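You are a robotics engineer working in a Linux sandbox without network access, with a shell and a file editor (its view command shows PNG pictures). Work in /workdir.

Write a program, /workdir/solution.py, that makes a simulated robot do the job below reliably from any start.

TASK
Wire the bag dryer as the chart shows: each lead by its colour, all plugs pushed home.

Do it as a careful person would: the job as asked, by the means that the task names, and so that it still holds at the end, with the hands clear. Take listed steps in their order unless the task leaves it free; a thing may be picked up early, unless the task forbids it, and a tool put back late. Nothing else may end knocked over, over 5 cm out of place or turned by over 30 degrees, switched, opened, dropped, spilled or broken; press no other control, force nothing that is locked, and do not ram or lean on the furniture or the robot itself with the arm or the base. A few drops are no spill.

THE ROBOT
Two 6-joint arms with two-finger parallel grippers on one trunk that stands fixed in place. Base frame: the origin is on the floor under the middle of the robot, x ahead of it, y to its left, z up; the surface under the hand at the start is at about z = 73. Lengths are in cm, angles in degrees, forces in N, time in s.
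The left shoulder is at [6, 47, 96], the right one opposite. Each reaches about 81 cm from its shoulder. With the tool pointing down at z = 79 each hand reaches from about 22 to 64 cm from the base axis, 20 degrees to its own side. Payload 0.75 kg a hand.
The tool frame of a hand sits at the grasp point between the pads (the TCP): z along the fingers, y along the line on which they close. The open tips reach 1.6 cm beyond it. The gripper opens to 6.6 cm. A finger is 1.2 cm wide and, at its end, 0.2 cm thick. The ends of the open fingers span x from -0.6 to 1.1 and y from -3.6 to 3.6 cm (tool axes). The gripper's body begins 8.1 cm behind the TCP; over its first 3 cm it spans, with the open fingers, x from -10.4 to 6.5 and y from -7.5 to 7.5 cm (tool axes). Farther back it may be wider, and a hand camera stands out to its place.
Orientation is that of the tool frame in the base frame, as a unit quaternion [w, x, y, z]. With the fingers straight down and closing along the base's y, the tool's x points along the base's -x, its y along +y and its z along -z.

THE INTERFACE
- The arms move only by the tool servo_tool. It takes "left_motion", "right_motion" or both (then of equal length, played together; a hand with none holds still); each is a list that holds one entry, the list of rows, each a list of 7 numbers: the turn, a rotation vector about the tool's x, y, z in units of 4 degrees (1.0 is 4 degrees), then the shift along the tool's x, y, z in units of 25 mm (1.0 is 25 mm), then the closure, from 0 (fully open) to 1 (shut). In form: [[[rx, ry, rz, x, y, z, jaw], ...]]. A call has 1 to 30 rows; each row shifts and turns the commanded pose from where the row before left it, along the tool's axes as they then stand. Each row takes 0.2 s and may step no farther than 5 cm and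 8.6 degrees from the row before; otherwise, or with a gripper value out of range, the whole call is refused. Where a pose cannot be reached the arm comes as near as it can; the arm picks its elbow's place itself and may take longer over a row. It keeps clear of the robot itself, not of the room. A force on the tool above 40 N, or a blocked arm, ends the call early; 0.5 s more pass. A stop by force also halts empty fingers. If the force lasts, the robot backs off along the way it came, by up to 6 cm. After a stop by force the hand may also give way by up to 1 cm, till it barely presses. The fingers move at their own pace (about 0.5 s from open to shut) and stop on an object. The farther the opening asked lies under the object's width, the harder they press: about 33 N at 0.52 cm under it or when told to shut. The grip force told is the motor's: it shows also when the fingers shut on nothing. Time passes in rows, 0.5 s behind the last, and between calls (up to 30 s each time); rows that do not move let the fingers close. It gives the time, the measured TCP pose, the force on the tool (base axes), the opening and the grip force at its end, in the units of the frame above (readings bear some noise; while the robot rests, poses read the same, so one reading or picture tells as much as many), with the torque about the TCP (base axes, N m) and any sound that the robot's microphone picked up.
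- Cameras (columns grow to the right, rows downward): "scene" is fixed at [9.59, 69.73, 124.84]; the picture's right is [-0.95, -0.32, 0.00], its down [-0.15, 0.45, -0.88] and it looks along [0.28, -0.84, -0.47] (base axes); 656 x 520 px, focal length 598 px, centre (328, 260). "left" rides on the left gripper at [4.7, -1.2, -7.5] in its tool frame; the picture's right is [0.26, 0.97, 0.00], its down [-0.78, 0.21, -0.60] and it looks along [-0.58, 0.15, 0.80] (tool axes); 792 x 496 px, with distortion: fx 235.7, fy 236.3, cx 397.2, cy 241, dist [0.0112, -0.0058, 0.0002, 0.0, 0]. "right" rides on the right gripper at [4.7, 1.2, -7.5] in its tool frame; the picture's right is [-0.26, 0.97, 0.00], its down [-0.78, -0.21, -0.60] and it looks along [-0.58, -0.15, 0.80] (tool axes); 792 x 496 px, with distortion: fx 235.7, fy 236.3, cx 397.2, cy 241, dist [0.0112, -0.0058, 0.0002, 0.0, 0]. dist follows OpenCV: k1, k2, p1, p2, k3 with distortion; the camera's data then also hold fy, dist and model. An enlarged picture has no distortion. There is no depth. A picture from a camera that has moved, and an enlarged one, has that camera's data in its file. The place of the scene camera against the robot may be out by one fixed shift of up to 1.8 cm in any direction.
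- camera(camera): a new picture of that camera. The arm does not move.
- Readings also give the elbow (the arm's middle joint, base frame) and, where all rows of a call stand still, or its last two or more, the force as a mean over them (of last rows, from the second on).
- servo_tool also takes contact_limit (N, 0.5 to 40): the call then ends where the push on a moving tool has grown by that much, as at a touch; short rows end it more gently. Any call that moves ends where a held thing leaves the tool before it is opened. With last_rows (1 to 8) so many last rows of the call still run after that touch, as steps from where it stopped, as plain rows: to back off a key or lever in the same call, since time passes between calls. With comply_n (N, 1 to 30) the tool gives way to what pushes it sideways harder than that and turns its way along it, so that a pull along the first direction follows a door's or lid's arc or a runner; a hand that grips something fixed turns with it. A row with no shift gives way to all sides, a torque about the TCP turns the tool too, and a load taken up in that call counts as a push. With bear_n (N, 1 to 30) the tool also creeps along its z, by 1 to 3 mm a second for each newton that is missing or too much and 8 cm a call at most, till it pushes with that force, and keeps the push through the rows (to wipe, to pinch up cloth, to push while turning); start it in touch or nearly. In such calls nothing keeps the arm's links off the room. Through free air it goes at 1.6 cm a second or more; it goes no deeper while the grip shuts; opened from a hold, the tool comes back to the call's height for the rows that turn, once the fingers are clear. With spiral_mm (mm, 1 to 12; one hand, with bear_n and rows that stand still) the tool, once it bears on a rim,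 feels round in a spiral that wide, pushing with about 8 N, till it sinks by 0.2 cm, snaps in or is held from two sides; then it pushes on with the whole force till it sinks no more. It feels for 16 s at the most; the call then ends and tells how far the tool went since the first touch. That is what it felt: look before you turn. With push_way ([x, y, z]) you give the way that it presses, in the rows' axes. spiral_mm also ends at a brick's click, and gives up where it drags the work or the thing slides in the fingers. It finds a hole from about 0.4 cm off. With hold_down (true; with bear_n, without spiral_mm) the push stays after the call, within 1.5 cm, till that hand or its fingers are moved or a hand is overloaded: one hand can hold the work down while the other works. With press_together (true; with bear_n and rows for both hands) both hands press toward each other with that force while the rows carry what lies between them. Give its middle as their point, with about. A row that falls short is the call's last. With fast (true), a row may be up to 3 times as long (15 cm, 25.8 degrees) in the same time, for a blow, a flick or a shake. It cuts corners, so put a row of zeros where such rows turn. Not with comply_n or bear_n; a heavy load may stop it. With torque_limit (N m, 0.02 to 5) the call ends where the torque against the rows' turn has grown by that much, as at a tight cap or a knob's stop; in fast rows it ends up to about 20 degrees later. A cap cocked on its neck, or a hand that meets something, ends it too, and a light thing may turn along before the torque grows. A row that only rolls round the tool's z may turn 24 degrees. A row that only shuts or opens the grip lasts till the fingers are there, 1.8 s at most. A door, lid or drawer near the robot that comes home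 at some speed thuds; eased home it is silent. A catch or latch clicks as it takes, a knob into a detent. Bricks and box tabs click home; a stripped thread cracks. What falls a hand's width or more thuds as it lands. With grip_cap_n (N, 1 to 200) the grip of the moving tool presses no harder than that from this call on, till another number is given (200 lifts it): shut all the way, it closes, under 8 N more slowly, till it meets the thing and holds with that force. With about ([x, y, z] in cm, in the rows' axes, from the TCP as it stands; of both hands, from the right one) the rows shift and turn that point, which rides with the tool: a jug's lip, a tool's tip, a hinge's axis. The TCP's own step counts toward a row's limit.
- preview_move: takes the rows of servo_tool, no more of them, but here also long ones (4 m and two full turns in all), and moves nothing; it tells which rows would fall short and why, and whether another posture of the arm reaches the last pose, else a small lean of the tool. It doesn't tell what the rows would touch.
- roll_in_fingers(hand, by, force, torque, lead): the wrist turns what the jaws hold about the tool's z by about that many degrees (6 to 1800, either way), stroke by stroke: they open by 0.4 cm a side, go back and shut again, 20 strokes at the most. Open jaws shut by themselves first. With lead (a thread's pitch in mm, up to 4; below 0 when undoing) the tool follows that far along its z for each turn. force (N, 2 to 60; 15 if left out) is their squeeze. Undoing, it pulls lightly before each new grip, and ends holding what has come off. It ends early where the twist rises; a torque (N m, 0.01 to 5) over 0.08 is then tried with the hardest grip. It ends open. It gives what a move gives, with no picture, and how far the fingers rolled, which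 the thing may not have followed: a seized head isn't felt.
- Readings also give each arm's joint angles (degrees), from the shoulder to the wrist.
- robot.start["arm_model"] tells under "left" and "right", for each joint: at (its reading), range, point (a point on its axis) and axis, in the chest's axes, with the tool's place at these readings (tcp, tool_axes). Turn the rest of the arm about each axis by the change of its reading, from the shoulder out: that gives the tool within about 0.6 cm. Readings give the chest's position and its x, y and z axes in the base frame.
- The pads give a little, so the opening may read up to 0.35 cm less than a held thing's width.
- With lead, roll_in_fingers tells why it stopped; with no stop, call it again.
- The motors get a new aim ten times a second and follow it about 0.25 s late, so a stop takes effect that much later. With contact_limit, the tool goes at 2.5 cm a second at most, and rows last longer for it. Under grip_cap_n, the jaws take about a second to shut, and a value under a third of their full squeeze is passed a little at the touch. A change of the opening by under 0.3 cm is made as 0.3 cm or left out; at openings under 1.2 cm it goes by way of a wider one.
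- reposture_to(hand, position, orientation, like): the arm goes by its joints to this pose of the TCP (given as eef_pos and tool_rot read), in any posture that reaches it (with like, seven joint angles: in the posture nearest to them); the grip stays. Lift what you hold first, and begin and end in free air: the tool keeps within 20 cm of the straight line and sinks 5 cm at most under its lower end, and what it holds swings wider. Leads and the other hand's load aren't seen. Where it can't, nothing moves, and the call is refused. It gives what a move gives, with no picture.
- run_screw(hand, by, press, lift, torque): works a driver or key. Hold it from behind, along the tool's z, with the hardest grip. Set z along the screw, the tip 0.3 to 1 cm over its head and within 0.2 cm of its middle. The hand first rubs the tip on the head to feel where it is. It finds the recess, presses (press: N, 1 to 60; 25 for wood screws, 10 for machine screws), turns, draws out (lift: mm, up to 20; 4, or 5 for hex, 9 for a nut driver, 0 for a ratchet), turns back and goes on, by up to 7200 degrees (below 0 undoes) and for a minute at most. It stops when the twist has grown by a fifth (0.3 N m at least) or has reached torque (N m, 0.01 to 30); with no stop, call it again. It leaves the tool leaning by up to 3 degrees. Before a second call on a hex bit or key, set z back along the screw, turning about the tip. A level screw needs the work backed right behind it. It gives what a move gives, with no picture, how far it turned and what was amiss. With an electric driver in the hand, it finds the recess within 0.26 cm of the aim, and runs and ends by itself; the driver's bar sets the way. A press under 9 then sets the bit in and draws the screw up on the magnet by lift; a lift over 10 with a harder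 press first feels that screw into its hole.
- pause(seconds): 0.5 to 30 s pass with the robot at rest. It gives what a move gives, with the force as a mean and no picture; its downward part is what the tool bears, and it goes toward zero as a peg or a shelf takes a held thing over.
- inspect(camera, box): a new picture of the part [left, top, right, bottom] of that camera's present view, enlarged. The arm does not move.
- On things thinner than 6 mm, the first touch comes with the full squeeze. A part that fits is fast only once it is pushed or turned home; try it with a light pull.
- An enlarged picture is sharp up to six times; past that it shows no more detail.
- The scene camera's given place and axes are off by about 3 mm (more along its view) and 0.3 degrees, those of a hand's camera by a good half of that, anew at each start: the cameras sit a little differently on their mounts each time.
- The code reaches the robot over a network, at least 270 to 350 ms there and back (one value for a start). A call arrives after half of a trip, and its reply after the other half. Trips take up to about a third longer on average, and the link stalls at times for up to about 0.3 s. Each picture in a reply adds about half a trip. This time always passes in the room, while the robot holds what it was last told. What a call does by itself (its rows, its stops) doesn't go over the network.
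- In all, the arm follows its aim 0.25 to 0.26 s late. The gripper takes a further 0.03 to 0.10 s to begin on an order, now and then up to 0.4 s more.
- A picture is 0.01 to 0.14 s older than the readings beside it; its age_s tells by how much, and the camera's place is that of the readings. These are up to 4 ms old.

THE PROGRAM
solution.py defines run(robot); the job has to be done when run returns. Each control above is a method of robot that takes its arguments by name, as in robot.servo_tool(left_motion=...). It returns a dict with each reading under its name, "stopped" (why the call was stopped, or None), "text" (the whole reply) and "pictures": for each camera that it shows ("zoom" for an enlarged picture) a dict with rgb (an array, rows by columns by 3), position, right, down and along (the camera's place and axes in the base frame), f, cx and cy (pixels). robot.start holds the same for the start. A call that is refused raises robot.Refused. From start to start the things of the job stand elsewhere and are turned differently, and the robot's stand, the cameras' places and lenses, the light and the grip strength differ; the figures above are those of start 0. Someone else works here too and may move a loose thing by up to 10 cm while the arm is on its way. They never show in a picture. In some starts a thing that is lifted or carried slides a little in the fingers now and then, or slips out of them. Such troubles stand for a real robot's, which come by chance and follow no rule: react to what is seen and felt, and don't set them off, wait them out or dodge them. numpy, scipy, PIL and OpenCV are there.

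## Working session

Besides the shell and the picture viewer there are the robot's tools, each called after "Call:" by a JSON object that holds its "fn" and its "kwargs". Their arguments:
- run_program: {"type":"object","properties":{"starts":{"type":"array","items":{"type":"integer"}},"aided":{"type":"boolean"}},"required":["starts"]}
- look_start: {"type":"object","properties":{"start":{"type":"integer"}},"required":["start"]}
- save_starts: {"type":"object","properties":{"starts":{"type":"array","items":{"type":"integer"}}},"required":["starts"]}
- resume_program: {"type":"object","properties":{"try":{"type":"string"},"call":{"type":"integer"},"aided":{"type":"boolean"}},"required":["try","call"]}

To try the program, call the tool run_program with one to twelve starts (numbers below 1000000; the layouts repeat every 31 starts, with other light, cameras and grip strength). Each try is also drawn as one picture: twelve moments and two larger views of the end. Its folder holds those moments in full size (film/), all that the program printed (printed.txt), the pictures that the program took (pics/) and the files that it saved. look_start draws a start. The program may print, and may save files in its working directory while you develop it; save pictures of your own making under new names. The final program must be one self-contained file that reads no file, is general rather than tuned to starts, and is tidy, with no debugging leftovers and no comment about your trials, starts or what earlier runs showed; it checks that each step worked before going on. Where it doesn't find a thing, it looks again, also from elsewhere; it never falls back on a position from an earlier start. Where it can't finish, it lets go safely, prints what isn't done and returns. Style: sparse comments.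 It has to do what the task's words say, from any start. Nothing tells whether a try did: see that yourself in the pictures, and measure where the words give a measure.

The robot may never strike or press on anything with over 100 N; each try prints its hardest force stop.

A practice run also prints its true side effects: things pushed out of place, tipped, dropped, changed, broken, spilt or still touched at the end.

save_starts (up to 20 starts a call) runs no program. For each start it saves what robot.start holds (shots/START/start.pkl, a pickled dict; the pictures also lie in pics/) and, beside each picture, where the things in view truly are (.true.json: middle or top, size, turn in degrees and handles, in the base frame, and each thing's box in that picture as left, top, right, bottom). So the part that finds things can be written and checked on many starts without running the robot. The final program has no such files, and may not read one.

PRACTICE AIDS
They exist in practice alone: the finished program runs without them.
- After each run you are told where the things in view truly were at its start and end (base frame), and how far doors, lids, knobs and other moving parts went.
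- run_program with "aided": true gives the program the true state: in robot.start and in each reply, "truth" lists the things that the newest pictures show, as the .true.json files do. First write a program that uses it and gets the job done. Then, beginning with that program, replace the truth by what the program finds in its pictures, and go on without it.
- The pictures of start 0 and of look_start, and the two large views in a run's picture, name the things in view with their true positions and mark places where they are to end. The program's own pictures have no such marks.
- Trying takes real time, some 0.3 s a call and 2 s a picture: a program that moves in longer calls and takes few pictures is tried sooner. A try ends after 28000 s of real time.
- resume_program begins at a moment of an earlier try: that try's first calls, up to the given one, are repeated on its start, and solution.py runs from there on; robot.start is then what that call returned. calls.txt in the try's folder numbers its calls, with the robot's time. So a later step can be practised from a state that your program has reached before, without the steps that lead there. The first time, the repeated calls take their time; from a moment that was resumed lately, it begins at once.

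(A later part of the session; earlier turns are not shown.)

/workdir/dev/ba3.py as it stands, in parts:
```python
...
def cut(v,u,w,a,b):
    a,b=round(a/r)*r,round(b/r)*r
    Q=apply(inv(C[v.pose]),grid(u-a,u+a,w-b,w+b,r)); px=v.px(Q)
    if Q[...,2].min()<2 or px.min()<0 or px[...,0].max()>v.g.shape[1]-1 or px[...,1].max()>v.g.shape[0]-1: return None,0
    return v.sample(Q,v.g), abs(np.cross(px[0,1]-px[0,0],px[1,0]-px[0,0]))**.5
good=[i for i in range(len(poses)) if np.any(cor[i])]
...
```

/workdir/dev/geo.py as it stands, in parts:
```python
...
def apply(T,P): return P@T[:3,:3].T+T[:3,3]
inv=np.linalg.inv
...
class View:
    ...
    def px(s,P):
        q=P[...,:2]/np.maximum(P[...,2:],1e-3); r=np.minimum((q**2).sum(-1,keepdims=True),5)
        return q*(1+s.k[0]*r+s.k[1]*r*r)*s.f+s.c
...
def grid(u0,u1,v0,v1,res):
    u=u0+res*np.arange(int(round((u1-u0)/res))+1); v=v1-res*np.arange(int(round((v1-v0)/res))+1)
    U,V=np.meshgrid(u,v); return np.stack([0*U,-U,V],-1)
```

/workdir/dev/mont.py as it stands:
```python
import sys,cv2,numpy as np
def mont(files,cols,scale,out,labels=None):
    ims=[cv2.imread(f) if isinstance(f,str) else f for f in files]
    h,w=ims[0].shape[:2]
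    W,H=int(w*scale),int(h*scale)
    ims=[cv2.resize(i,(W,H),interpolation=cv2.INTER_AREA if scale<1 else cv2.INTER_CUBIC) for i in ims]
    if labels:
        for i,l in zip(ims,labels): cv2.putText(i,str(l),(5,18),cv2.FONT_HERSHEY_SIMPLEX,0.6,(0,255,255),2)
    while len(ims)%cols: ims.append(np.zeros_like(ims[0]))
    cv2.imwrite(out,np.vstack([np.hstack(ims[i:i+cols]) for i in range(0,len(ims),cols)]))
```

View /workdir/dev/m1.png

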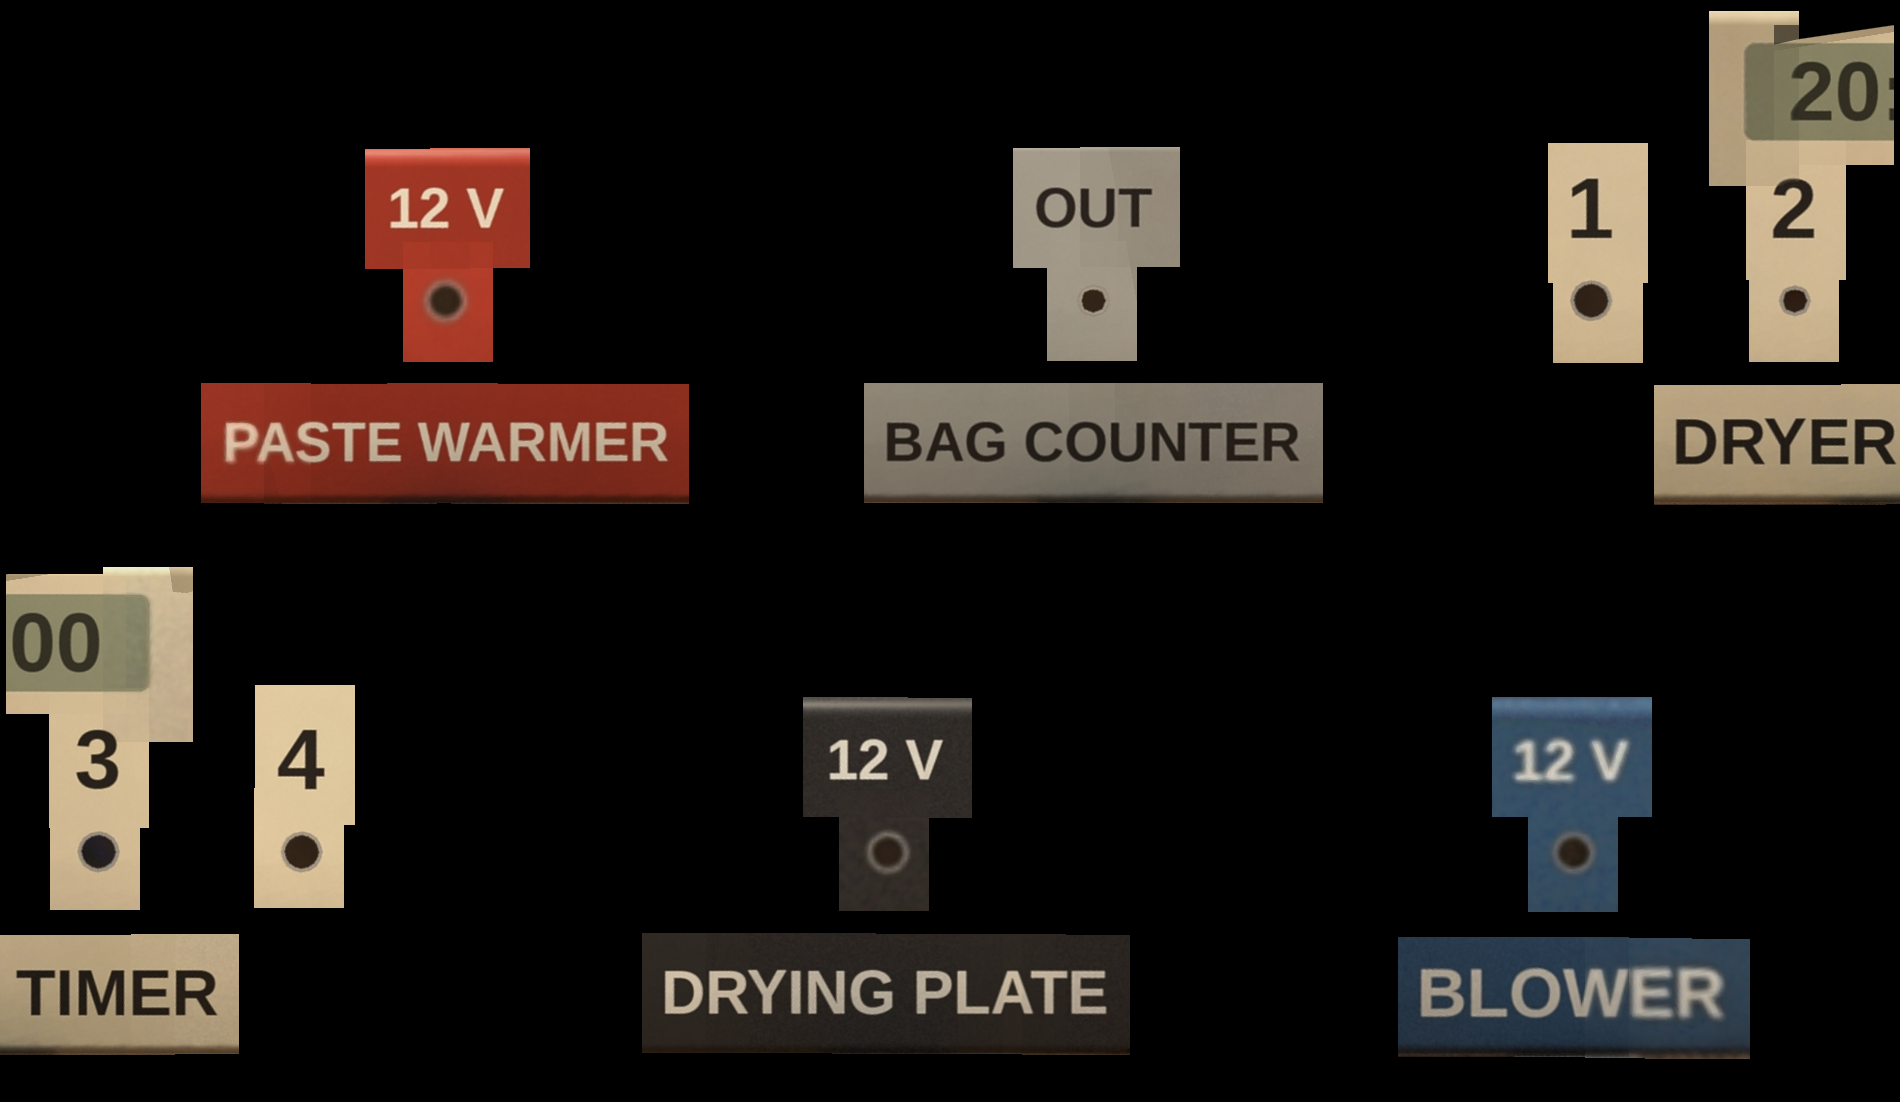

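```bash
cd /workdir/dev; sed -i 's/^r=0.02$/r=0.02\nfor v in views: v.c=v.c-0.5/' ba3.py; sed -i 's/abs(np.cross(px\[0,1\]-px\[0,0\],px\[1,0\]-px\[0,0\]))/abs(np.linalg.det([px[0,1]-px[0,0],px[1,0]-px[0,0]]))/' ba3.py; python3 ba3.py | tail -4
cat > mktpl.py <<'E'
from geo import *
views,C,P,best=pickle.load(open('ba3.pkl','rb'))
byid={v.id:v for v in views}
r=0.01
def rect(i,*box,run='004'):
    v=byid[run,i]; u=v.px(apply(inv(C[v.pose]),grid(*box,r))).astype(np.float32)
    return cv2.remap(v.g,u[...,0],u[...,1],cv2.INTER_CUBIC)
# hole centres and radii by radial profile
for i,u in [(4,-29.1),(7,-29.1),(10,-16.1),(13,-16.1),(16,-6.18),(16,-2.1),(16,1.97),(16,6.03),(22,-2.1),(22,1.97),(22,6.03),(56,-6.18),(50,6.03),(28,17.75),(44,17.75),(38,31.47),(41,31.47)]:
    im=rect(i,u-.7,u+.7,3.3,4.7); Y,X=np.mgrid[:141,:141]
    def fun(x):
        d=np.hypot(X-x[0],Y-x[1]); s=lambda t:.5+.5*np.tanh(t/x[7])
        return (x[4]+(x[5]-x[4])*s(d-x[2])+(x[6]-x[5])*s(d-x[3])-im)[::2,::2].ravel()
    small=u in(-16.1,-2.1)
    x=least_squares(fun,[70,70,23 if small else 33,31 if small else 41,35,140,im[0,0],2]).x
    print(i,round(u-.7+x[0]*r,3),round(4.7-x[1]*r,3),x[2:].round(1))
E
python3 mktpl.py
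```

```text
971 0.12546493421143512 0.261822394164744 0.06712230493894566
931 0.12673535357334395 0.25973728177474303 0.019944617732069046
932 0.12686465819272336 0.25952304603414894 0.015302312648995729
927 0.1266145540096992 0.25951320856799864 0.015545986093782915
4 -29.066 4.011 [ 33.3  39.2  40.6 159.2  81.7   1.4]
7 -29.064 4.017 [ 33.5  39.1  53.  159.5  81.1   1.5]
10 -16.162 3.99 [ 22.8  32.8  37.8 147.9 150.8   1.1]
13 -16.162 3.991 [ 22.8  22.8  38.2 168.4 140.3   1.3]
16 -6.211 3.985 [ 33.1  40.7  37.5 141.4 186.6   1.1]
16 -2.132 3.984 [ 22.9  30.6  31.5 138.7 184.5   1.2]
16 1.943 3.984 [ 33.1  40.7  31.5 141.1 186.    1.2]
16 6.022 3.984 [ 33.1  40.7  37.8 146.3 191.9   1.1]
22 -2.144 3.982 [ 22.9  30.6  41.3 151.7 198.1   1.2]
22 1.93 3.984 [ 33.1  40.7  37.6 148.6 197.3   1.2]
22 6.008 3.984 [ 33.1  40.7  39.2 151.5 198.5   1.2]
56 -6.209 3.987 [ 33.   40.6  34.6 137.5 180.7   1.4]
50 6.007 3.985 [ 33.   40.8  41.2 148.6 193.4   1.4]
28 17.712 3.996 [ 33.4  39.6  39.7 168.4  48.3   1.5]
44 17.703 3.995 [ 33.2  39.8  34.3 149.9  42.6   1.7]
38 31.433 4.014 [ 33.2  39.3  31.6 142.9  66.3   1.7]
41 31.475 3.961 [ 33.3  39.4  33.  140.1  64.8   1.8]
```

```bash
cd /workdir/dev; cat > mktpl2.py <<'E'
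from geo import *
import base64,zlib
views,C,P,best=pickle.load(open('ba3.pkl','rb'))
byid={v.id:v for v in views}
S=4.075/4; r=0.02
def ink(i,hu,hv,u0,u1,v0,v1,run='004',lo=None):
    v=byid[run,i]; g=grid(u0+r/2,u1-r/2,v0+r/2,v1-r/2,r); g[...,1]=g[...,1]*S-hu; g[...,2]=(g[...,2]-4)*S+hv
    u=v.px(apply(inv(C[v.pose]),g)).astype(np.float32)
    im=cv2.remap(v.g,u[...,0],u[...,1],cv2.INTER_CUBIC); im=cv2.GaussianBlur(im,(0,0),.6)
    K=np.ones((35,55),np.uint8); a=cv2.blur(cv2.erode(cv2.GaussianBlur(im,(0,0),1.5),K),(31,31)); b=cv2.blur(cv2.dilate(cv2.GaussianBlur(im,(0,0),1.5),K),(31,31))
    m=(im>(a+b)/2) if not lo else (im<(a+b)/2)
    m&=(b-a)>.6*(b-a).max()
    return m
L={}
L['PASTE WARMER']=ink(7,-29.064,4.017,-4.6,4.6,.7,1.8)
L['12 V']=ink(4,-29.066,4.011,-1.3,1.3,5.3,6.4)
L['BAG COUNTER']=ink(10,-16.162,3.99,-4.3,4.3,.7,1.8,lo=1)
L['OUT']=ink(10,-16.162,3.99,-1.3,1.3,5.3,6.4,lo=1)
L['DRYER TIMER']=ink(16,-.095,3.984,-4.5,4.5,.7,1.8,lo=1)
for k in range(4): L[str(k+1)]=ink(16,-.095,3.984,-6.6+4*k,-5.4+4*k,5.1,6.5,lo=1)
L['DRYING PLATE']=ink(28,17.712,3.996,-4.5,4.5,.7,1.8)
a=ink(38,31.433,4.014,-3.2,3.2,.7,1.8); b=ink(41,31.475,3.961,-3.2,3.2,.7,1.8); a[:,270:]=b[:,270:]; L['BLOWER']=a
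pickle.dump(L,open('labels.pkl','wb'))
out=np.zeros((460,940),np.uint8)+60; y=0
for k in ['PASTE WARMER','BAG COUNTER','DRYER TIMER','DRYING PLATE','BLOWER']:
    m=L[k]; out[y:y+m.shape[0],:m.shape[1]]=m*255; y+=60
x=0
for k in ['12 V','OUT','1','2','3','4']:
    m=L[k]; out[y:y+m.shape[0],x:x+m.shape[1]]=m*255; x+=m.shape[1]+5
cv2.imwrite('m1.png',cv2.resize(out[:380,:560],None,fx=2,fy=2,interpolation=0))
E
python3 mktpl2.py
```

```text
(no output)
```

View /workdir/dev/m1.png

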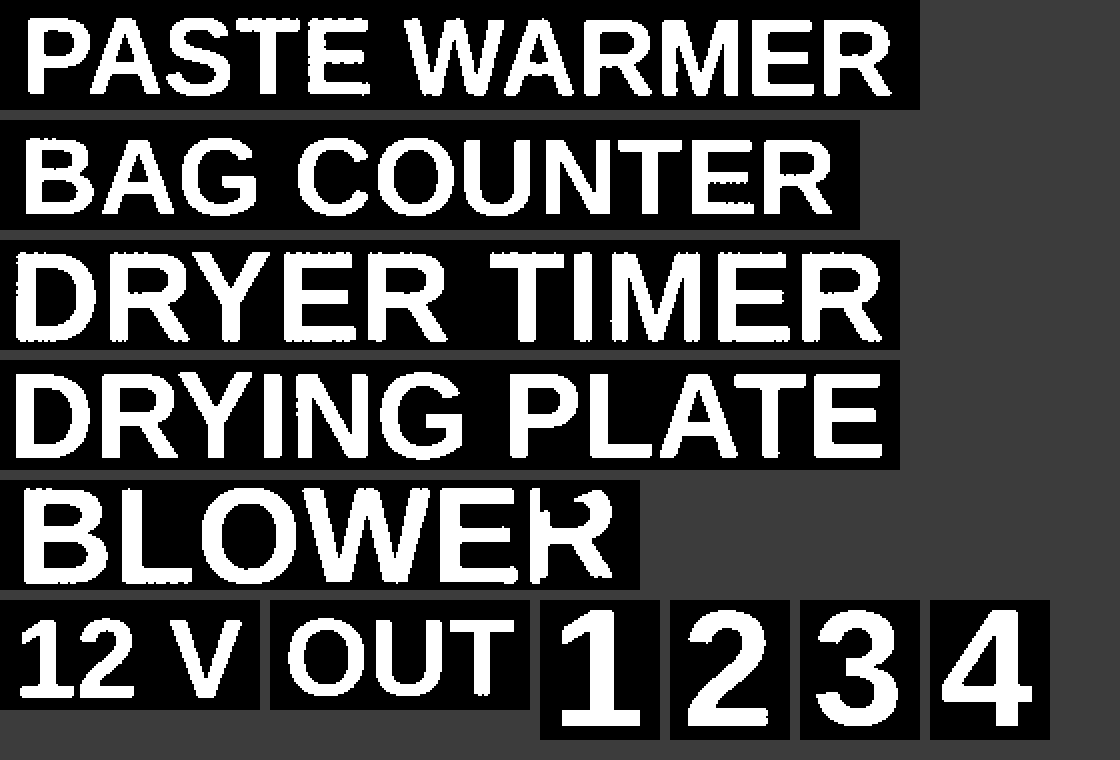

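```bash
cd /workdir/dev; cat > mksheet.py <<'E'
import pickle,numpy as np,cv2,base64,textwrap
L=pickle.load(open('labels.pkl','rb'))
sheet=np.zeros((55*6+70,460),np.uint8)
for i,k in enumerate(['PASTE WARMER','BAG COUNTER','DRYER TIMER','DRYING PLATE','BLOWER']):
    m=L[k]; x=(460-m.shape[1])//2; sheet[55*i:55*i+55,x:x+m.shape[1]]=m*255
sheet[275:330,:130]=L['12 V']*255; sheet[275:330,130:260]=L['OUT']*255
for k in range(4): sheet[330:,60*k:60*k+60]=L[str(k+1)]*255
sheet=cv2.medianBlur(sheet,3)
b=cv2.imencode('.png',sheet,[cv2.IMWRITE_PNG_BILEVEL,1,cv2.IMWRITE_PNG_COMPRESSION,9])[1].tobytes()
s=base64.b64encode(b).decode(); print(len(s))
open('p9_sheet.py','w').write('# The lettering of the front panels, a 1-bit picture with 0.2 mm per pixel.\nLETTERING = """\n'+'\n'.join(textwrap.wrap(s,116))+'\n"""\n')
E
python3 mksheet.py
cat > p0_head.py <<'E'
"""Wires the bag dryer as its chart shows.

Lengths are in cm. The bench frame has its origin at the foot of the timer's front panel, x into the
units, y to the left and z up. The arms' readings are too coarse for the sockets, so each hand camera
finds its own place from the print on the front panels, and the plugs are measured in the same pictures.
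"""
import base64
from functools import lru_cache

import cv2
import numpy as np
from numpy.linalg import inv, norm
from scipy.optimize import least_squares
from scipy.spatial.transform import Rotation

E
cat > p1_geo.py <<'E'

# ---------------------------------------------------------------- geometry

def frame(turn=np.eye(3), place=(0, 0, 0)):
    pose = np.eye(4)
    pose[:3, :3], pose[:3, 3] = turn, place
    return pose


def shift(x=0.0, y=0.0, z=0.0):
    return frame(place=(x, y, z))


def turned(yaw=0.0, pitch=0.0, roll=0.0):
    """A turn in degrees; a positive pitch raises the x axis."""
    return frame(Rotation.from_euler('ZYX', [yaw, -pitch, roll], degrees=True).as_matrix())


def angles(pose):
    return Rotation.from_matrix(pose[:3, :3]).as_euler('ZYX', degrees=True) * [1, -1, 1]


def twist(six):
    return frame(Rotation.from_rotvec(six[:3]).as_matrix(), six[3:])


def rotvec(turn):
    return Rotation.from_matrix(turn[:3, :3]).as_rotvec()


def carry(pose, points):
    return np.asarray(points, float) @ pose[:3, :3].T + pose[:3, 3]


class Picture:
    """A camera picture; `read` is the camera's pose by the arm's readings."""

    def __init__(self, shot):
        self.rgb = np.ascontiguousarray(shot['rgb'])
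        self.grey = cv2.cvtColor(self.rgb, cv2.COLOR_RGB2GRAY).astype(np.float32)
        self.size = np.array(self.grey.shape[::-1])
        self.focal = np.array([shot['f'], shot.get('fy', shot['f'])])
        self.centre = np.array([shot['cx'], shot['cy']]) - 0.5
        self.k1, self.k2 = shot.get('dist', (0, 0))[:2]
        axes = np.column_stack([shot['right'], shot['down'], shot['along']])
        self.read = frame(Rotation.from_matrix(axes).as_matrix(), shot['position'])

    def bulge(self, flat):
        r2 = np.minimum((flat ** 2).sum(-1, keepdims=True), 5)
        return 1 + self.k1 * r2 + self.k2 * r2 ** 2

    def pixels(self, points):
        flat = points[..., :2] / np.maximum(points[..., 2:], 1e-3)
        return flat * self.bulge(flat) * self.focal + self.centre

    def rays(self, pixels):
        flat = seen = (np.asarray(pixels, float) - self.centre) / self.focal
        for _ in range(4):
            flat = seen / self.bulge(flat)
        return np.concatenate([flat, np.ones_like(flat[..., :1])], -1)

    def shows(self, pixels):
        return ((pixels >= 0) & (pixels <= self.size - 1)).all(-1)

    def sample(self, image, pixels):
        pixels = pixels.astype(np.float32)
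        return cv2.remap(image, pixels[..., 0], pixels[..., 1], cv2.INTER_LINEAR)

E
cat > p2_panels.py <<'E'

# ---------------------------------------------------------------- the front panels

SOCKET_Z = 4.0
# name: (y of the middle, grey of the paint, grey of the print, half length of the name)
UNITS = {'paste warmer': (28.43, 82, 205, 4.5), 'bag counter': (15.77, 145, 35, 4.2),
         'timer': (0.0, 190, 35, 4.4), 'drying plate': (-17.48, 48, 200, 4.4), 'blower': (-30.97, 66, 170, 3.0)}
# name: (unit, y from the unit's middle, radius of the bore)
SOCKETS = {'1': ('timer', 6, 0.325), '2': ('timer', 2, 0.225), '3': ('timer', -2, 0.325), '4': ('timer', -6, 0.325),
           'paste warmer': ('paste warmer', 0, 0.325), 'bag counter': ('bag counter', 0, 0.225),
           'drying plate': ('drying plate', 0, 0.325), 'blower': ('blower', 0, 0.325)}
GRAIN, PANEL_Y, PANEL_Z = 0.02, 8.0, 7.4


def socket_pose(name):
    unit, y, _ = SOCKETS[name]
    return shift(0, UNITS[unit][0] + y, SOCKET_Z)


@lru_cache(None)
def panel_art(unit):
    """The unit's panel as seen from the front, and its landmarks as (y, z, half width, half height)."""
    sheet = cv2.imdecode(np.frombuffer(base64.b64decode(LETTERING), np.uint8), cv2.IMREAD_GRAYSCALE) / 255
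    _, paint, ink, half = UNITS[unit]
    art = np.full((round(PANEL_Z / GRAIN), round(2 * PANEL_Y / GRAIN)), paint, np.float32)

    def stamp(letters, y, top):
        row, col = round((PANEL_Z - top) / GRAIN), round((PANEL_Y - y) / GRAIN) - letters.shape[1] // 2
        art[row:row + letters.shape[0], col:col + letters.shape[1]] += letters * (ink - paint)

    line = 55 * list(UNITS).index(unit)
    stamp(sheet[line:line + 55], 0, 1.8)
    marks = [(y, 1.2, 0.72, 0.56) for y in np.linspace(0.6 - half, half - 0.6, round(1.8 * half))]
    rows, cols = np.indices(art.shape) + 0.5
    for name, (owner, y, bore) in SOCKETS.items():
        if owner != unit:
            continue
        if unit == 'timer':
            stamp(sheet[330:, 60 * int(name) - 60:60 * int(name)], y, 6.5)
            marks.append((y, 5.8, 0.64, 0.72))
        else:
            stamp(sheet[275:330, 130:260] if unit == 'bag counter' else sheet[275:330, :130], 0, 6.4)
            marks += [(0.6, 5.84, 0.72, 0.56), (-0.7, 5.84, 0.64, 0.56)]
        radius = np.hypot(PANEL_Y - cols * GRAIN - y, PANEL_Z - rows * GRAIN - SOCKET_Z)
        art += np.clip((bore + 0.07 - radius) / GRAIN + 0.5, 0, 1) * (150 - paint)
        art += np.clip((bore - radius) / GRAIN + 0.5, 0, 1) * (35 - 150)
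        marks.append((y, SOCKET_Z, bore + 0.2, bore + 0.2))
    return art, marks


def panel_grid(y, z, half_y, half_z, step):
    ys = y - step * np.arange(-round(half_y / step), round(half_y / step) + 1)
    zs = z - step * np.arange(-round(half_z / step), round(half_z / step) + 1)
    return np.stack(np.broadcast_arrays(0.0, ys[None, :], zs[:, None]), -1)


@lru_cache(None)
def art_patch(unit, mark, step, blur_y, blur_z):
    art = cv2.GaussianBlur(panel_art(unit)[0], (0, 0), sigmaX=blur_y / GRAIN, sigmaY=blur_z / GRAIN)
    grid = panel_grid(*mark, step)
    cols, rows = (PANEL_Y - grid[..., 1]) / GRAIN - 0.5, (PANEL_Z - grid[..., 2]) / GRAIN - 0.5
    return cv2.remap(art, cols.astype(np.float32), rows.astype(np.float32), cv2.INTER_LINEAR)


def best_match(image, patch):
    """The correlation at the best place of the patch, and that place's offset from the image's middle."""
    score = cv2.matchTemplate(image, patch, cv2.TM_CCOEFF_NORMED)
    row, col = np.unravel_index(score.argmax(), score.shape)
    if not (0 < row < score.shape[0] - 1 and 0 < col < score.shape[1] - 1):
        return 0.0, np.zeros(2)
    fine = [(a - c) / (2 * (a - 2 * b + c) - 1e-9)
            for a, b, c in (score[row, col - 1:col + 2], score[row - 1:row + 2, col])]
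    return float(score[row, col]), np.array([col, row]) + fine - (np.array(score.shape[::-1]) - 1) / 2


def spot_landmarks(picture, camera, reach, least):
    """Rows of (bench point, ray, its error) for the landmarks found within `reach` of where they are due."""
    found = []
    for unit, (middle, *_) in UNITS.items():
        to_camera = inv(camera) @ shift(y=middle)
        for mark in panel_art(unit)[1]:
            y, z, half_y, half_z = mark
            corners = carry(to_camera, [(0, y + a * half_y, z + b * half_z) for a in (-1, 1) for b in (-1, 1)])
            px = picture.pixels(corners)
            if corners[:, 2].min() < 2 or not picture.shows(px).all():
                continue
            pixel = np.array([2 * half_y / norm(px[2] - px[0]), 2 * half_z / norm(px[1] - px[0])])
            if pixel.max() > 0.25:
                continue
            step = 0.02 if pixel.min() < 0.04 and reach < 0.5 else 0.04
            blur = 0.015 * 1.5 ** np.maximum(0, np.round(np.log(0.65 * pixel / 0.015) / np.log(1.5)))
            patch = art_patch(unit, mark, step, *blur)
            grid = panel_grid(y, z, half_y + reach, half_z + reach, step)
            score, off = best_match(picture.sample(picture.grey, picture.pixels(carry(to_camera, grid))), patch)
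            if score > least:
                seen = carry(to_camera, (0, y - off[0] * step, z - off[1] * step))
                error = np.hypot(0.25 / picture.focal[0], 0.008 / seen[2])
                found.append([0, middle + y, z, *(seen[:2] / seen[2]), error])
    return found


def fit_camera(found, camera, prior, slack, tolerance):
    """The camera pose that fits the landmarks, held loosely to the prior; also the inliers and the pose's spread."""
    found = np.array(found)
    sigma = np.repeat([np.radians(slack[0]), slack[1]], 3)

    def misses(pose):
        seen = carry(inv(pose), found[:, :3])
        return (seen[:, :2] / seen[:, 2:] - found[:, 3:5]) / found[:, 5:]

    def residuals(six, weights):
        pose = camera @ twist(six)
        off = inv(prior) @ pose
        return np.r_[(misses(pose) * weights[:, None]).ravel(), np.r_[rotvec(off), off[:3, 3]] / sigma]

    six = np.zeros(6)
    for scale in (*np.geomspace(tolerance, 2, 5), 2):
        weights = 1 / (1 + (norm(misses(camera @ twist(six)), axis=1) / scale) ** 2)
        now = residuals(six, weights)
        slope = np.column_stack([(residuals(six + 1e-5 * e, weights) - now) / 1e-5 for e in np.eye(6)])
        six = six - np.linalg.lstsq(slope, now, rcond=None)[0]
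    pose = camera @ twist(six)
    spread = np.sqrt(np.diag(inv(slope.T @ slope)))
    return pose, found[norm(misses(pose), axis=1) < 3], (np.degrees(norm(spread[:3])), norm(spread[3:]))


def agreeing(found, camera):
    """The camera turned by the offset on which most landmarks agree."""
    found = np.array(found)
    due = carry(inv(camera), found[:, :3])
    due /= norm(due, axis=1, keepdims=True)
    seen = np.column_stack([found[:, 3:5], np.ones(len(found))])
    turns = np.cross(seen / norm(seen, axis=1, keepdims=True), due)
    close = norm(turns[:, None] - turns[None], axis=2) < 0.015
    return camera @ twist(np.r_[turns[close[close.sum(1).argmax()]].mean(0), 0, 0, 0])


def locate(pictures, prior, reach=1.2, slack=(2.0, 0.7)):
    """The camera's pose in the bench frame as (pose, inliers, spread), or None."""
    camera, fix = prior, None
    for radius, least, tolerance in ((reach, 0.7, 20), (0.4, 0.8, 8), (0.16, 0.86, 3)):
        found = [row for picture in pictures for row in spot_landmarks(picture, camera, radius, least)]
        if len(found) < 4:
            return None
        fix = fit_camera(found, camera if fix else agreeing(found, camera), prior, slack, tolerance)
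        camera = fix[0]
    return fix if len(fix[1]) >= 4 else None


def search_panels(pictures, guess):
    """Like locate, where the row of units may be far from the guess."""
    step, hits = 0.1, []
    for picture in pictures:
        for depth in (-3, 0, 3, 6):
            for roll in (-6, -3, 0, 3, 6):
                plane = shift(depth, guess[1, 3], 2) @ turned(roll=roll)
                grid = carry(inv(guess) @ plane, panel_grid(0, 0, 36, 7, step))
                image = picture.sample(picture.grey, picture.pixels(grid))
                image += np.indices(image.shape).sum(0) % 2 * np.float32(4)
                for unit, (middle, _, _, half) in UNITS.items():
                    score, off = best_match(image, art_patch(unit, (0, 1.3, half + 0.3, 0.8), step, 0.08, 0.1))
                    origin = plane @ shift(0, -off[0] * step - middle, -off[1] * step - 1.3)
                    hits.append((score, inv(origin) @ guess))
    best = None
    for _, camera in sorted(hits, key=lambda hit: -hit[0])[:6]:
        fix = locate(pictures, camera, 0.8, (6.0, 4.0))
        fix = fix and locate(pictures, fix[0], 0.8, (6.0, 4.0))
        if fix and (best is None or len(fix[1]) > len(best[1])):
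            best = fix
        if best and len(best[1]) >= 24:
            break
    return best if best and len(best[1]) >= 12 else None

E
cat > build.sh <<'E'
#!/bin/bash
# usage: build.sh [extra files]  -> dev/core.py (library) and ../solution.py
cd /workdir/dev; cat p[0-9]_*.py > core.py
if [ $# -gt 0 ]; then cat core.py "$@" > ../solution.py; else cp core.py ../solution.py; fi
E
chmod +x build.sh; cat p[0-9]_*.py > core.py
cat > t2.py <<'E'
from core import *
import pickle,time
np.set_printoptions(precision=2,suppress=True,linewidth=170)
for s in range(31):
    st=pickle.load(open(f'../shots/{s}/start.pkl','rb')); o=''
    for c in ['left','right','scene']:
        p=Picture(st['pictures'][c]); t=time.time()
        g=inv(shift(50,0,73))@p.read
        if c=='scene': g=inv(shift(50,0,73))@p.read
        fix=search_panels([p],g)
        if fix:
            B=p.read@inv(fix[0]); o+=f' | {c[0]} n={len(fix[1])} {B[:3,3]} {angles(B).round(0)} units {sorted(set(np.round(fix[1][:,1]/15).astype(int).tolist()))}'
    print(s,o,round(time.time()-t,1))
E
python3 t2.py
```

```text
5680
0  0.3
1  0.3
2  0.3
3  0.4
4  0.4
5  0.8
6  0.5
7  0.4
8  0.3
9  0.4
10  0.3
11  0.6
12  0.4
13  0.4
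14  0.4
15  0.4
16  0.4
17  0.4
18  0.4
19  0.5
20  0.4
21  0.4
22  0.5
23  0.4
24  0.3
25  | s n=31 [ 47.34 -11.63  73.57] [-0. -0. -0.] units [-2, -1, 0, 1, 2] 0.5
26  0.3
27  0.7
28  0.4
29  0.4
30  0.3
```

```bash
cd /workdir/dev; cat > t3.py <<'E'
from core import *
import pickle,time,sys
np.set_printoptions(precision=2,suppress=True,linewidth=170)
for run in ['003','004']:
    st,log=pickle.load(open(f'../runs/{run}_start0/log.pkl','rb'))
    for i,(n,k,r) in enumerate(log):
        if n=='camera' and k['camera']!='scene':
            ps=[Picture(r['pictures'][k['camera']])]
            if log[i+1][0]=='inspect': ps.append(Picture(log[i+1][2]['pictures']['zoom']))
            o=''
            for pp in (ps[:1],ps):
                t=time.time(); fix=search_panels(pp,inv(shift(52,10,73))@ps[0].read)
                o+=f' | {len(fix[1])} {fix[0][:3,3]} {np.array(fix[2])} {time.time()-t:.1f}' if fix else ' | none'
            print(run,i,k['camera'],o)
E
python3 t3.py
```

```text
003 4 left  | none | none
003 6 left  | 28 [-19.45   3.2   15.73] [0.3  0.13] 0.6 | 38 [-19.5    3.21  15.66] [0.2  0.08] 1.0
003 9 left  | 41 [-14.06  -1.72  12.69] [0.15 0.05] 0.6 | 54 [-14.05  -1.72  12.71] [0.12 0.04] 1.0
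003 12 left  | 20 [-13.46  12.26  10.95] [0.38 0.11] 0.6 | 30 [-13.45  12.26  10.96] [0.21 0.06] 0.9
003 15 left  | 15 [-13.58  25.19  12.22] [0.42 0.13] 0.5 | none
003 20 right  | none | none
003 23 right  | 17 [-14.36 -12.15  11.49] [0.39 0.12] 0.7 | 25 [-14.37 -12.14  11.49] [0.23 0.07] 0.9
003 26 right  | 37 [-14.2    1.58  11.69] [0.14 0.04] 0.5 | 49 [-14.17   1.58  11.73] [0.12 0.04] 0.9
003 29 right  | none | none
004 3 left  | 29 [-16.14  26.95  11.17] [0.16 0.05] 0.4 | 45 [-16.12  26.96  11.2 ] [0.12 0.04] 0.8
004 6 left  | 29 [-15.67  27.57  10.57] [0.23 0.08] 0.5 | 43 [-15.67  27.57  10.56] [0.2  0.06] 0.9
004 9 left  | 38 [-16.06  14.83  11.  ] [0.11 0.04] 0.5 | 51 [-16.06  14.82  11.01] [0.1  0.03] 0.9
004 12 left  | 36 [-15.88  14.71  11.02] [0.18 0.06] 0.5 | 47 [-15.89  14.7   11.02] [0.16 0.05] 0.9
004 15 left  | 33 [-16.27   3.1   11.31] [0.13 0.04] 0.7 | 49 [-16.26   3.09  11.33] [0.1  0.03] 1.1
004 18 left  | 46 [-15.92   3.42  11.07] [0.1  0.03] 0.6 | 60 [-15.91   3.41  11.09] [0.09 0.03] 0.9
004 21 left  | 41 [-16.65  -2.79  11.17] [0.1  0.03] 0.5 | 54 [-16.64  -2.8   11.19] [0.09 0.03] 0.9
004 24 left  | 42 [-15.85  -2.54  11.09] [0.13 0.04] 0.6 | 55 [-15.84  -2.55  11.11] [0.12 0.04] 1.0
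004 27 left  | 33 [-16.85 -10.72  11.33] [0.12 0.04] 0.5 | 46 [-16.86 -10.71  11.32] [0.11 0.04] 1.0
004 30 left  | 38 [-15.91 -10.43  11.09] [0.1  0.03] 0.5 | 49 [-15.91 -10.43  11.1 ] [0.1  0.03] 1.0
004 33 left  | 46 [-22.49  18.13  21.64] [0.14 0.07] 0.5 | 46 [-22.49  18.13  21.64] [0.14 0.07] 0.5
004 37 right  | 34 [-17.47 -26.62  10.34] [0.11 0.04] 0.5 | 48 [-17.46 -26.63  10.35] [0.1  0.03] 0.9
004 40 right  | 15 [-17.4  -27.16   9.79] [0.76 0.25] 1.0 | 15 [-17.96 -27.09   8.43] [0.88 0.3 ] 2.0
004 43 right  | 42 [-16.78 -14.44  11.39] [0.08 0.03] 0.5 | 53 [-16.77 -14.43  11.4 ] [0.08 0.03] 1.0
004 46 right  | 35 [-16.96 -13.75  10.5 ] [0.19 0.06] 0.5 | 48 [-16.98 -13.73  10.46] [0.17 0.06] 1.0
004 49 right  | 46 [-17.11  -3.73  10.64] [0.09 0.03] 0.5 | 62 [-17.1   -3.72  10.66] [0.09 0.03] 1.0
004 52 right  | 44 [-16.73  -3.47  10.56] [0.14 0.05] 0.6 | 59 [-16.66  -3.46  10.68] [0.15 0.05] 1.0
004 55 right  | 48 [-17.01   2.41  10.76] [0.09 0.03] 0.5 | 63 [-17.     2.42  10.77] [0.09 0.03] 1.0
004 58 right  | 40 [-16.67   2.43  10.59] [0.16 0.05] 0.5 | 54 [-16.57   2.44  10.76] [0.17 0.06] 1.0
004 61 right  | 45 [-23.39 -18.01  21.27] [0.13 0.07] 0.6 | 45 [-23.39 -18.01  21.27] [0.13 0.07] 0.5
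```

```bash
cd /workdir/dev; cat > t4.py <<'E'
from core import *
import pickle,time,sys
from mont import mont
np.set_printoptions(precision=2,suppress=True,linewidth=170)
st,log=pickle.load(open(f'../runs/003_start0/log.pkl','rb'))
ps=[Picture(log[6][2]['pictures']['left']),Picture(log[7][2]['pictures']['zoom'])]
fix=search_panels(ps,inv(shift(50,0,73))@ps[0].read); C=fix[0]; print(C[:3,3])
X,Y=np.meshgrid(np.arange(-4,-18,-.02),np.arange(9,-13,-.02),indexing='ij'); out=[]
for z in(1.2,.6):
    im=ps[0].sample(ps[0].rgb,ps[0].pixels(carry(inv(C),np.stack([X,Y,0*X+z],-1))))[...,::-1].copy()
    im[::50,:,1]=np.where(np.arange(im.shape[1])%4==0,255,im[::50,:,1]); im[::4,::50,1]=255
    out.append(im)
cv2.imwrite('m1.png',np.vstack(out))
E
python3 t4.py
```

```text
[-19.5    3.21  15.66]
```

View /workdir/dev/m1.png

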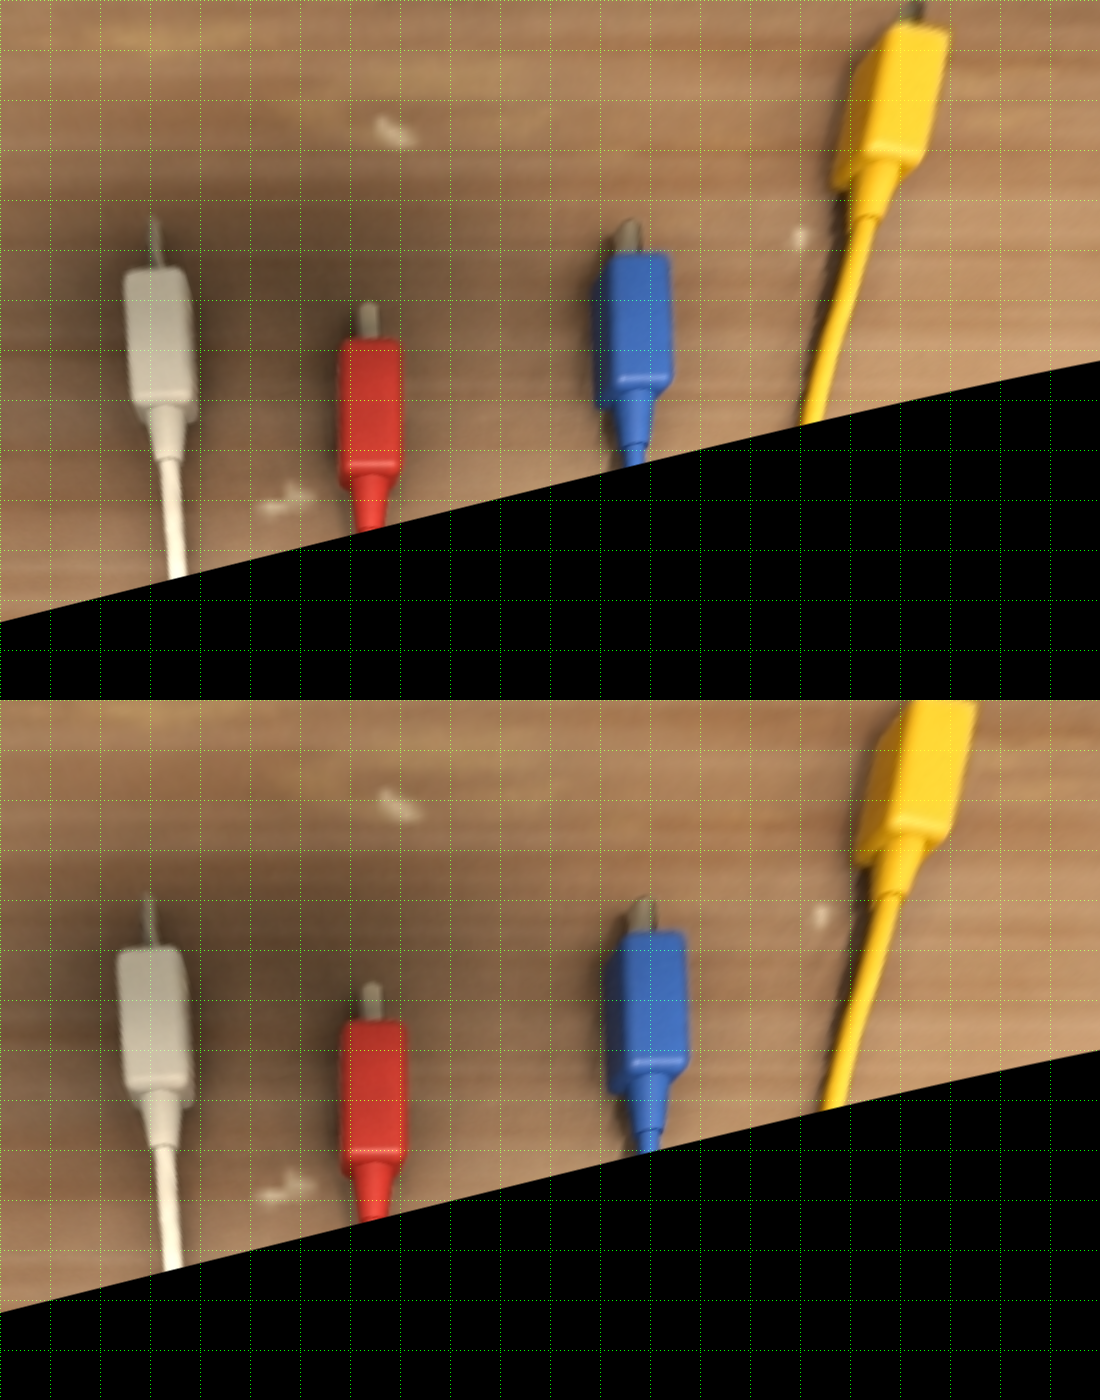

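```bash
cd /workdir/dev; cat > t5.py <<'E'
from core import *
import pickle,time,sys
np.set_printoptions(precision=2,suppress=True,linewidth=170)
D=[]
for run in ['003','004']:
    st,log=pickle.load(open(f'../runs/{run}_start0/log.pkl','rb')); last=None
    for i,(n,k,r) in enumerate(log):
        if n=='servo_tool': last=r
        if n=='camera' and k['camera']!='scene':
            ps=[Picture(r['pictures'][k['camera']])]
            if log[i+1][0]=='inspect': ps.append(Picture(log[i+1][2]['pictures']['zoom']))
            fix=search_panels(ps,inv(shift(49,0,73))@ps[0].read)
            if fix and fix[2][1]<.1: D.append((k['camera'],np.array(last[k['camera']+'_joint angles']),ps[0].read,fix[0],last))
pickle.dump((D,st['arm_model']),open('D.pkl','wb'))
E
python3 t5.py; cat > t6.py <<'E'
from core import *
import pickle
np.set_printoptions(precision=2,suppress=True,linewidth=170)
D,M=pickle.load(open('D.pkl','rb'))
def axes(m,q):
    T=shift(z=96); out=[]
    for a,p,q0,qq in zip(m['axis'],m['point'],m['at'],q):
        a=np.array(a,float); p=np.array(p,float)
        if norm(a)<.5: continue
        out.append((T[:3,:3]@a,carry(T,p)))
        R=Rotation.from_rotvec(a/norm(a)*np.radians(qq-q0)).as_matrix(); T=T@frame(R,p-R@p)
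    return out,carry(T,m['tcp'])
for grav,mnt in((0,0),(1,0),(0,1),(1,1)):
  def res(x,show=False):
    B=shift(*x[:3])@turned(x[3]); R=[]
    for h,q,read,C,last in D:
        o=4+(0 if h=='left' else 18); A,tcp=axes(M[h],q); T=np.eye(4)
        for j,(a,p) in enumerate(A):
            lever=np.cross(tcp-p,[0,0,-1])@a/40
            Rj=Rotation.from_rotvec(a*np.radians(x[o+j]+grav*x[o+6+j]*lever)).as_matrix(); T=T@frame(Rj,p-Rj@p)
        P=T@read@twist(np.r_[np.radians(x[o+12:o+15]),x[o+15:o+18]]); E=B@C
        R.append(np.r_[np.degrees(rotvec(P[:3,:3]@E[:3,:3].T)),P[:3,3]-E[:3,3]])
    R=np.array(R)
    if show: return R
    s=np.r_[[3]*6,[2]*6,[3 if mnt else .2]*3,[.5 if mnt else .15]*3]
    return np.r_[(R/[.2,.2,.2,.08,.08,.08]).ravel(),x[4:]/np.r_[s,s],(x[2]-73)/.1]
  x=least_squares(res,np.r_[48,0,73,0,np.zeros(36)]).x; R=res(x,True)
  print(grav,mnt,'rms',np.sqrt((R**2).mean(0)),'bench',x[:4]); print('   L',x[4:22]); print('   R',x[22:])
print(R)
E
python3 t6.py
```

```text
0 0 rms [0.06 0.19 0.08 0.04 0.03 0.06] bench [48.28  0.55 73.16  0.78]
   L [ 0.43 -0.26 -0.14 -2.95  0.72  1.06  0.   -0.    0.   -0.    0.    0.    0.69  0.08  0.08 -0.12 -0.05 -0.28]
   R [ 0.85  0.05 -0.16 -0.68 -1.94 -1.64  0.    0.    0.   -0.   -0.   -0.   -0.02 -0.03 -0.04  0.07 -0.09 -0.14]
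1 0 rms [0.06 0.19 0.09 0.04 0.03 0.05] bench [48.31  0.56 73.09  0.77]
   L [ 0.39  0.39 -0.29 -2.78  0.86  0.89 -0.   -0.32 -0.05  0.34  0.69 -0.    0.55 -0.09 -0.05 -0.12  0.   -0.28]
   R [ 0.83  0.33 -0.25 -0.75 -1.9  -1.7   0.   -0.13  0.01  0.8   0.24 -0.   -0.08  0.02 -0.01  0.07 -0.1  -0.13]
0 1 rms [0.05 0.18 0.07 0.04 0.02 0.05] bench [48.24  0.23 73.19  0.72]
   L [ 0.35 -0.24 -0.39 -3.21  0.84  1.17 -0.    0.   -0.    0.    0.   -0.    1.06  0.03  0.23 -0.33 -0.2  -0.47]
   R [ 0.79  0.01 -0.06 -0.69 -1.92 -1.22  0.    0.    0.   -0.   -0.    0.   -0.04  0.24 -0.33 -0.19 -0.02 -0.21]
1 1 rms [0.05 0.16 0.08 0.04 0.03 0.05] bench [48.25  0.28 73.13  0.71]
   L [ 0.34  0.33 -0.51 -3.15  0.89  1.06 -0.   -0.27  0.02 -0.19 -0.16 -0.    1.03 -0.01  0.03 -0.31 -0.13 -0.49]
   R [ 0.76  0.2  -0.1  -0.64 -1.84 -1.17 -0.   -0.11  0.08  0.99  0.49 -0.   -0.2   0.49 -0.39 -0.11 -0.03 -0.19]
[[ 0.05 -0.3   0.12 -0.09 -0.08 -0.12]
 [-0.05 -0.04  0.08  0.   -0.02  0.01]
 [-0.01 -0.12  0.13  0.01 -0.    0.02]
 [-0.1   0.03  0.14  0.03  0.02  0.06]
 [ 0.02  0.2   0.02  0.03 -0.03  0.04]
 [ 0.02  0.07  0.07 -0.01  0.01  0.01]
 [-0.02  0.3  -0.17  0.1   0.03  0.09]
 [ 0.   -0.29  0.08 -0.06  0.05 -0.06]
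 [ 0.07  0.03 -0.14  0.05  0.03  0.03]
 [ 0.05 -0.03  0.02 -0.01  0.02 -0.01]
 [ 0.08 -0.01 -0.11  0.03  0.01 -0.01]
 [ 0.08  0.07  0.02  0.01  0.02 -0.01]
 [ 0.06  0.07 -0.11  0.02  0.01 -0.  ]
 [ 0.04 -0.02  0.02 -0.01  0.   -0.01]
 [ 0.06  0.14 -0.1   0.01 -0.01  0.04]
 [-0.    0.07 -0.03 -0.01 -0.01  0.03]
 [ 0.07  0.03  0.09 -0.06 -0.08  0.03]
 [-0.08 -0.01  0.02 -0.02  0.02  0.01]
 [-0.01  0.05 -0.    0.02 -0.02  0.02]
 [ 0.03  0.27  0.01  0.06 -0.    0.07]
 [ 0.03 -0.04 -0.05  0.01  0.    0.01]
 [ 0.03 -0.26 -0.01 -0.03  0.   -0.07]
 [ 0.03  0.02 -0.06  0.03  0.01  0.03]
 [ 0.03 -0.33 -0.   -0.06  0.01 -0.08]
 [-0.01  0.04 -0.03 -0.04  0.01 -0.04]]
```

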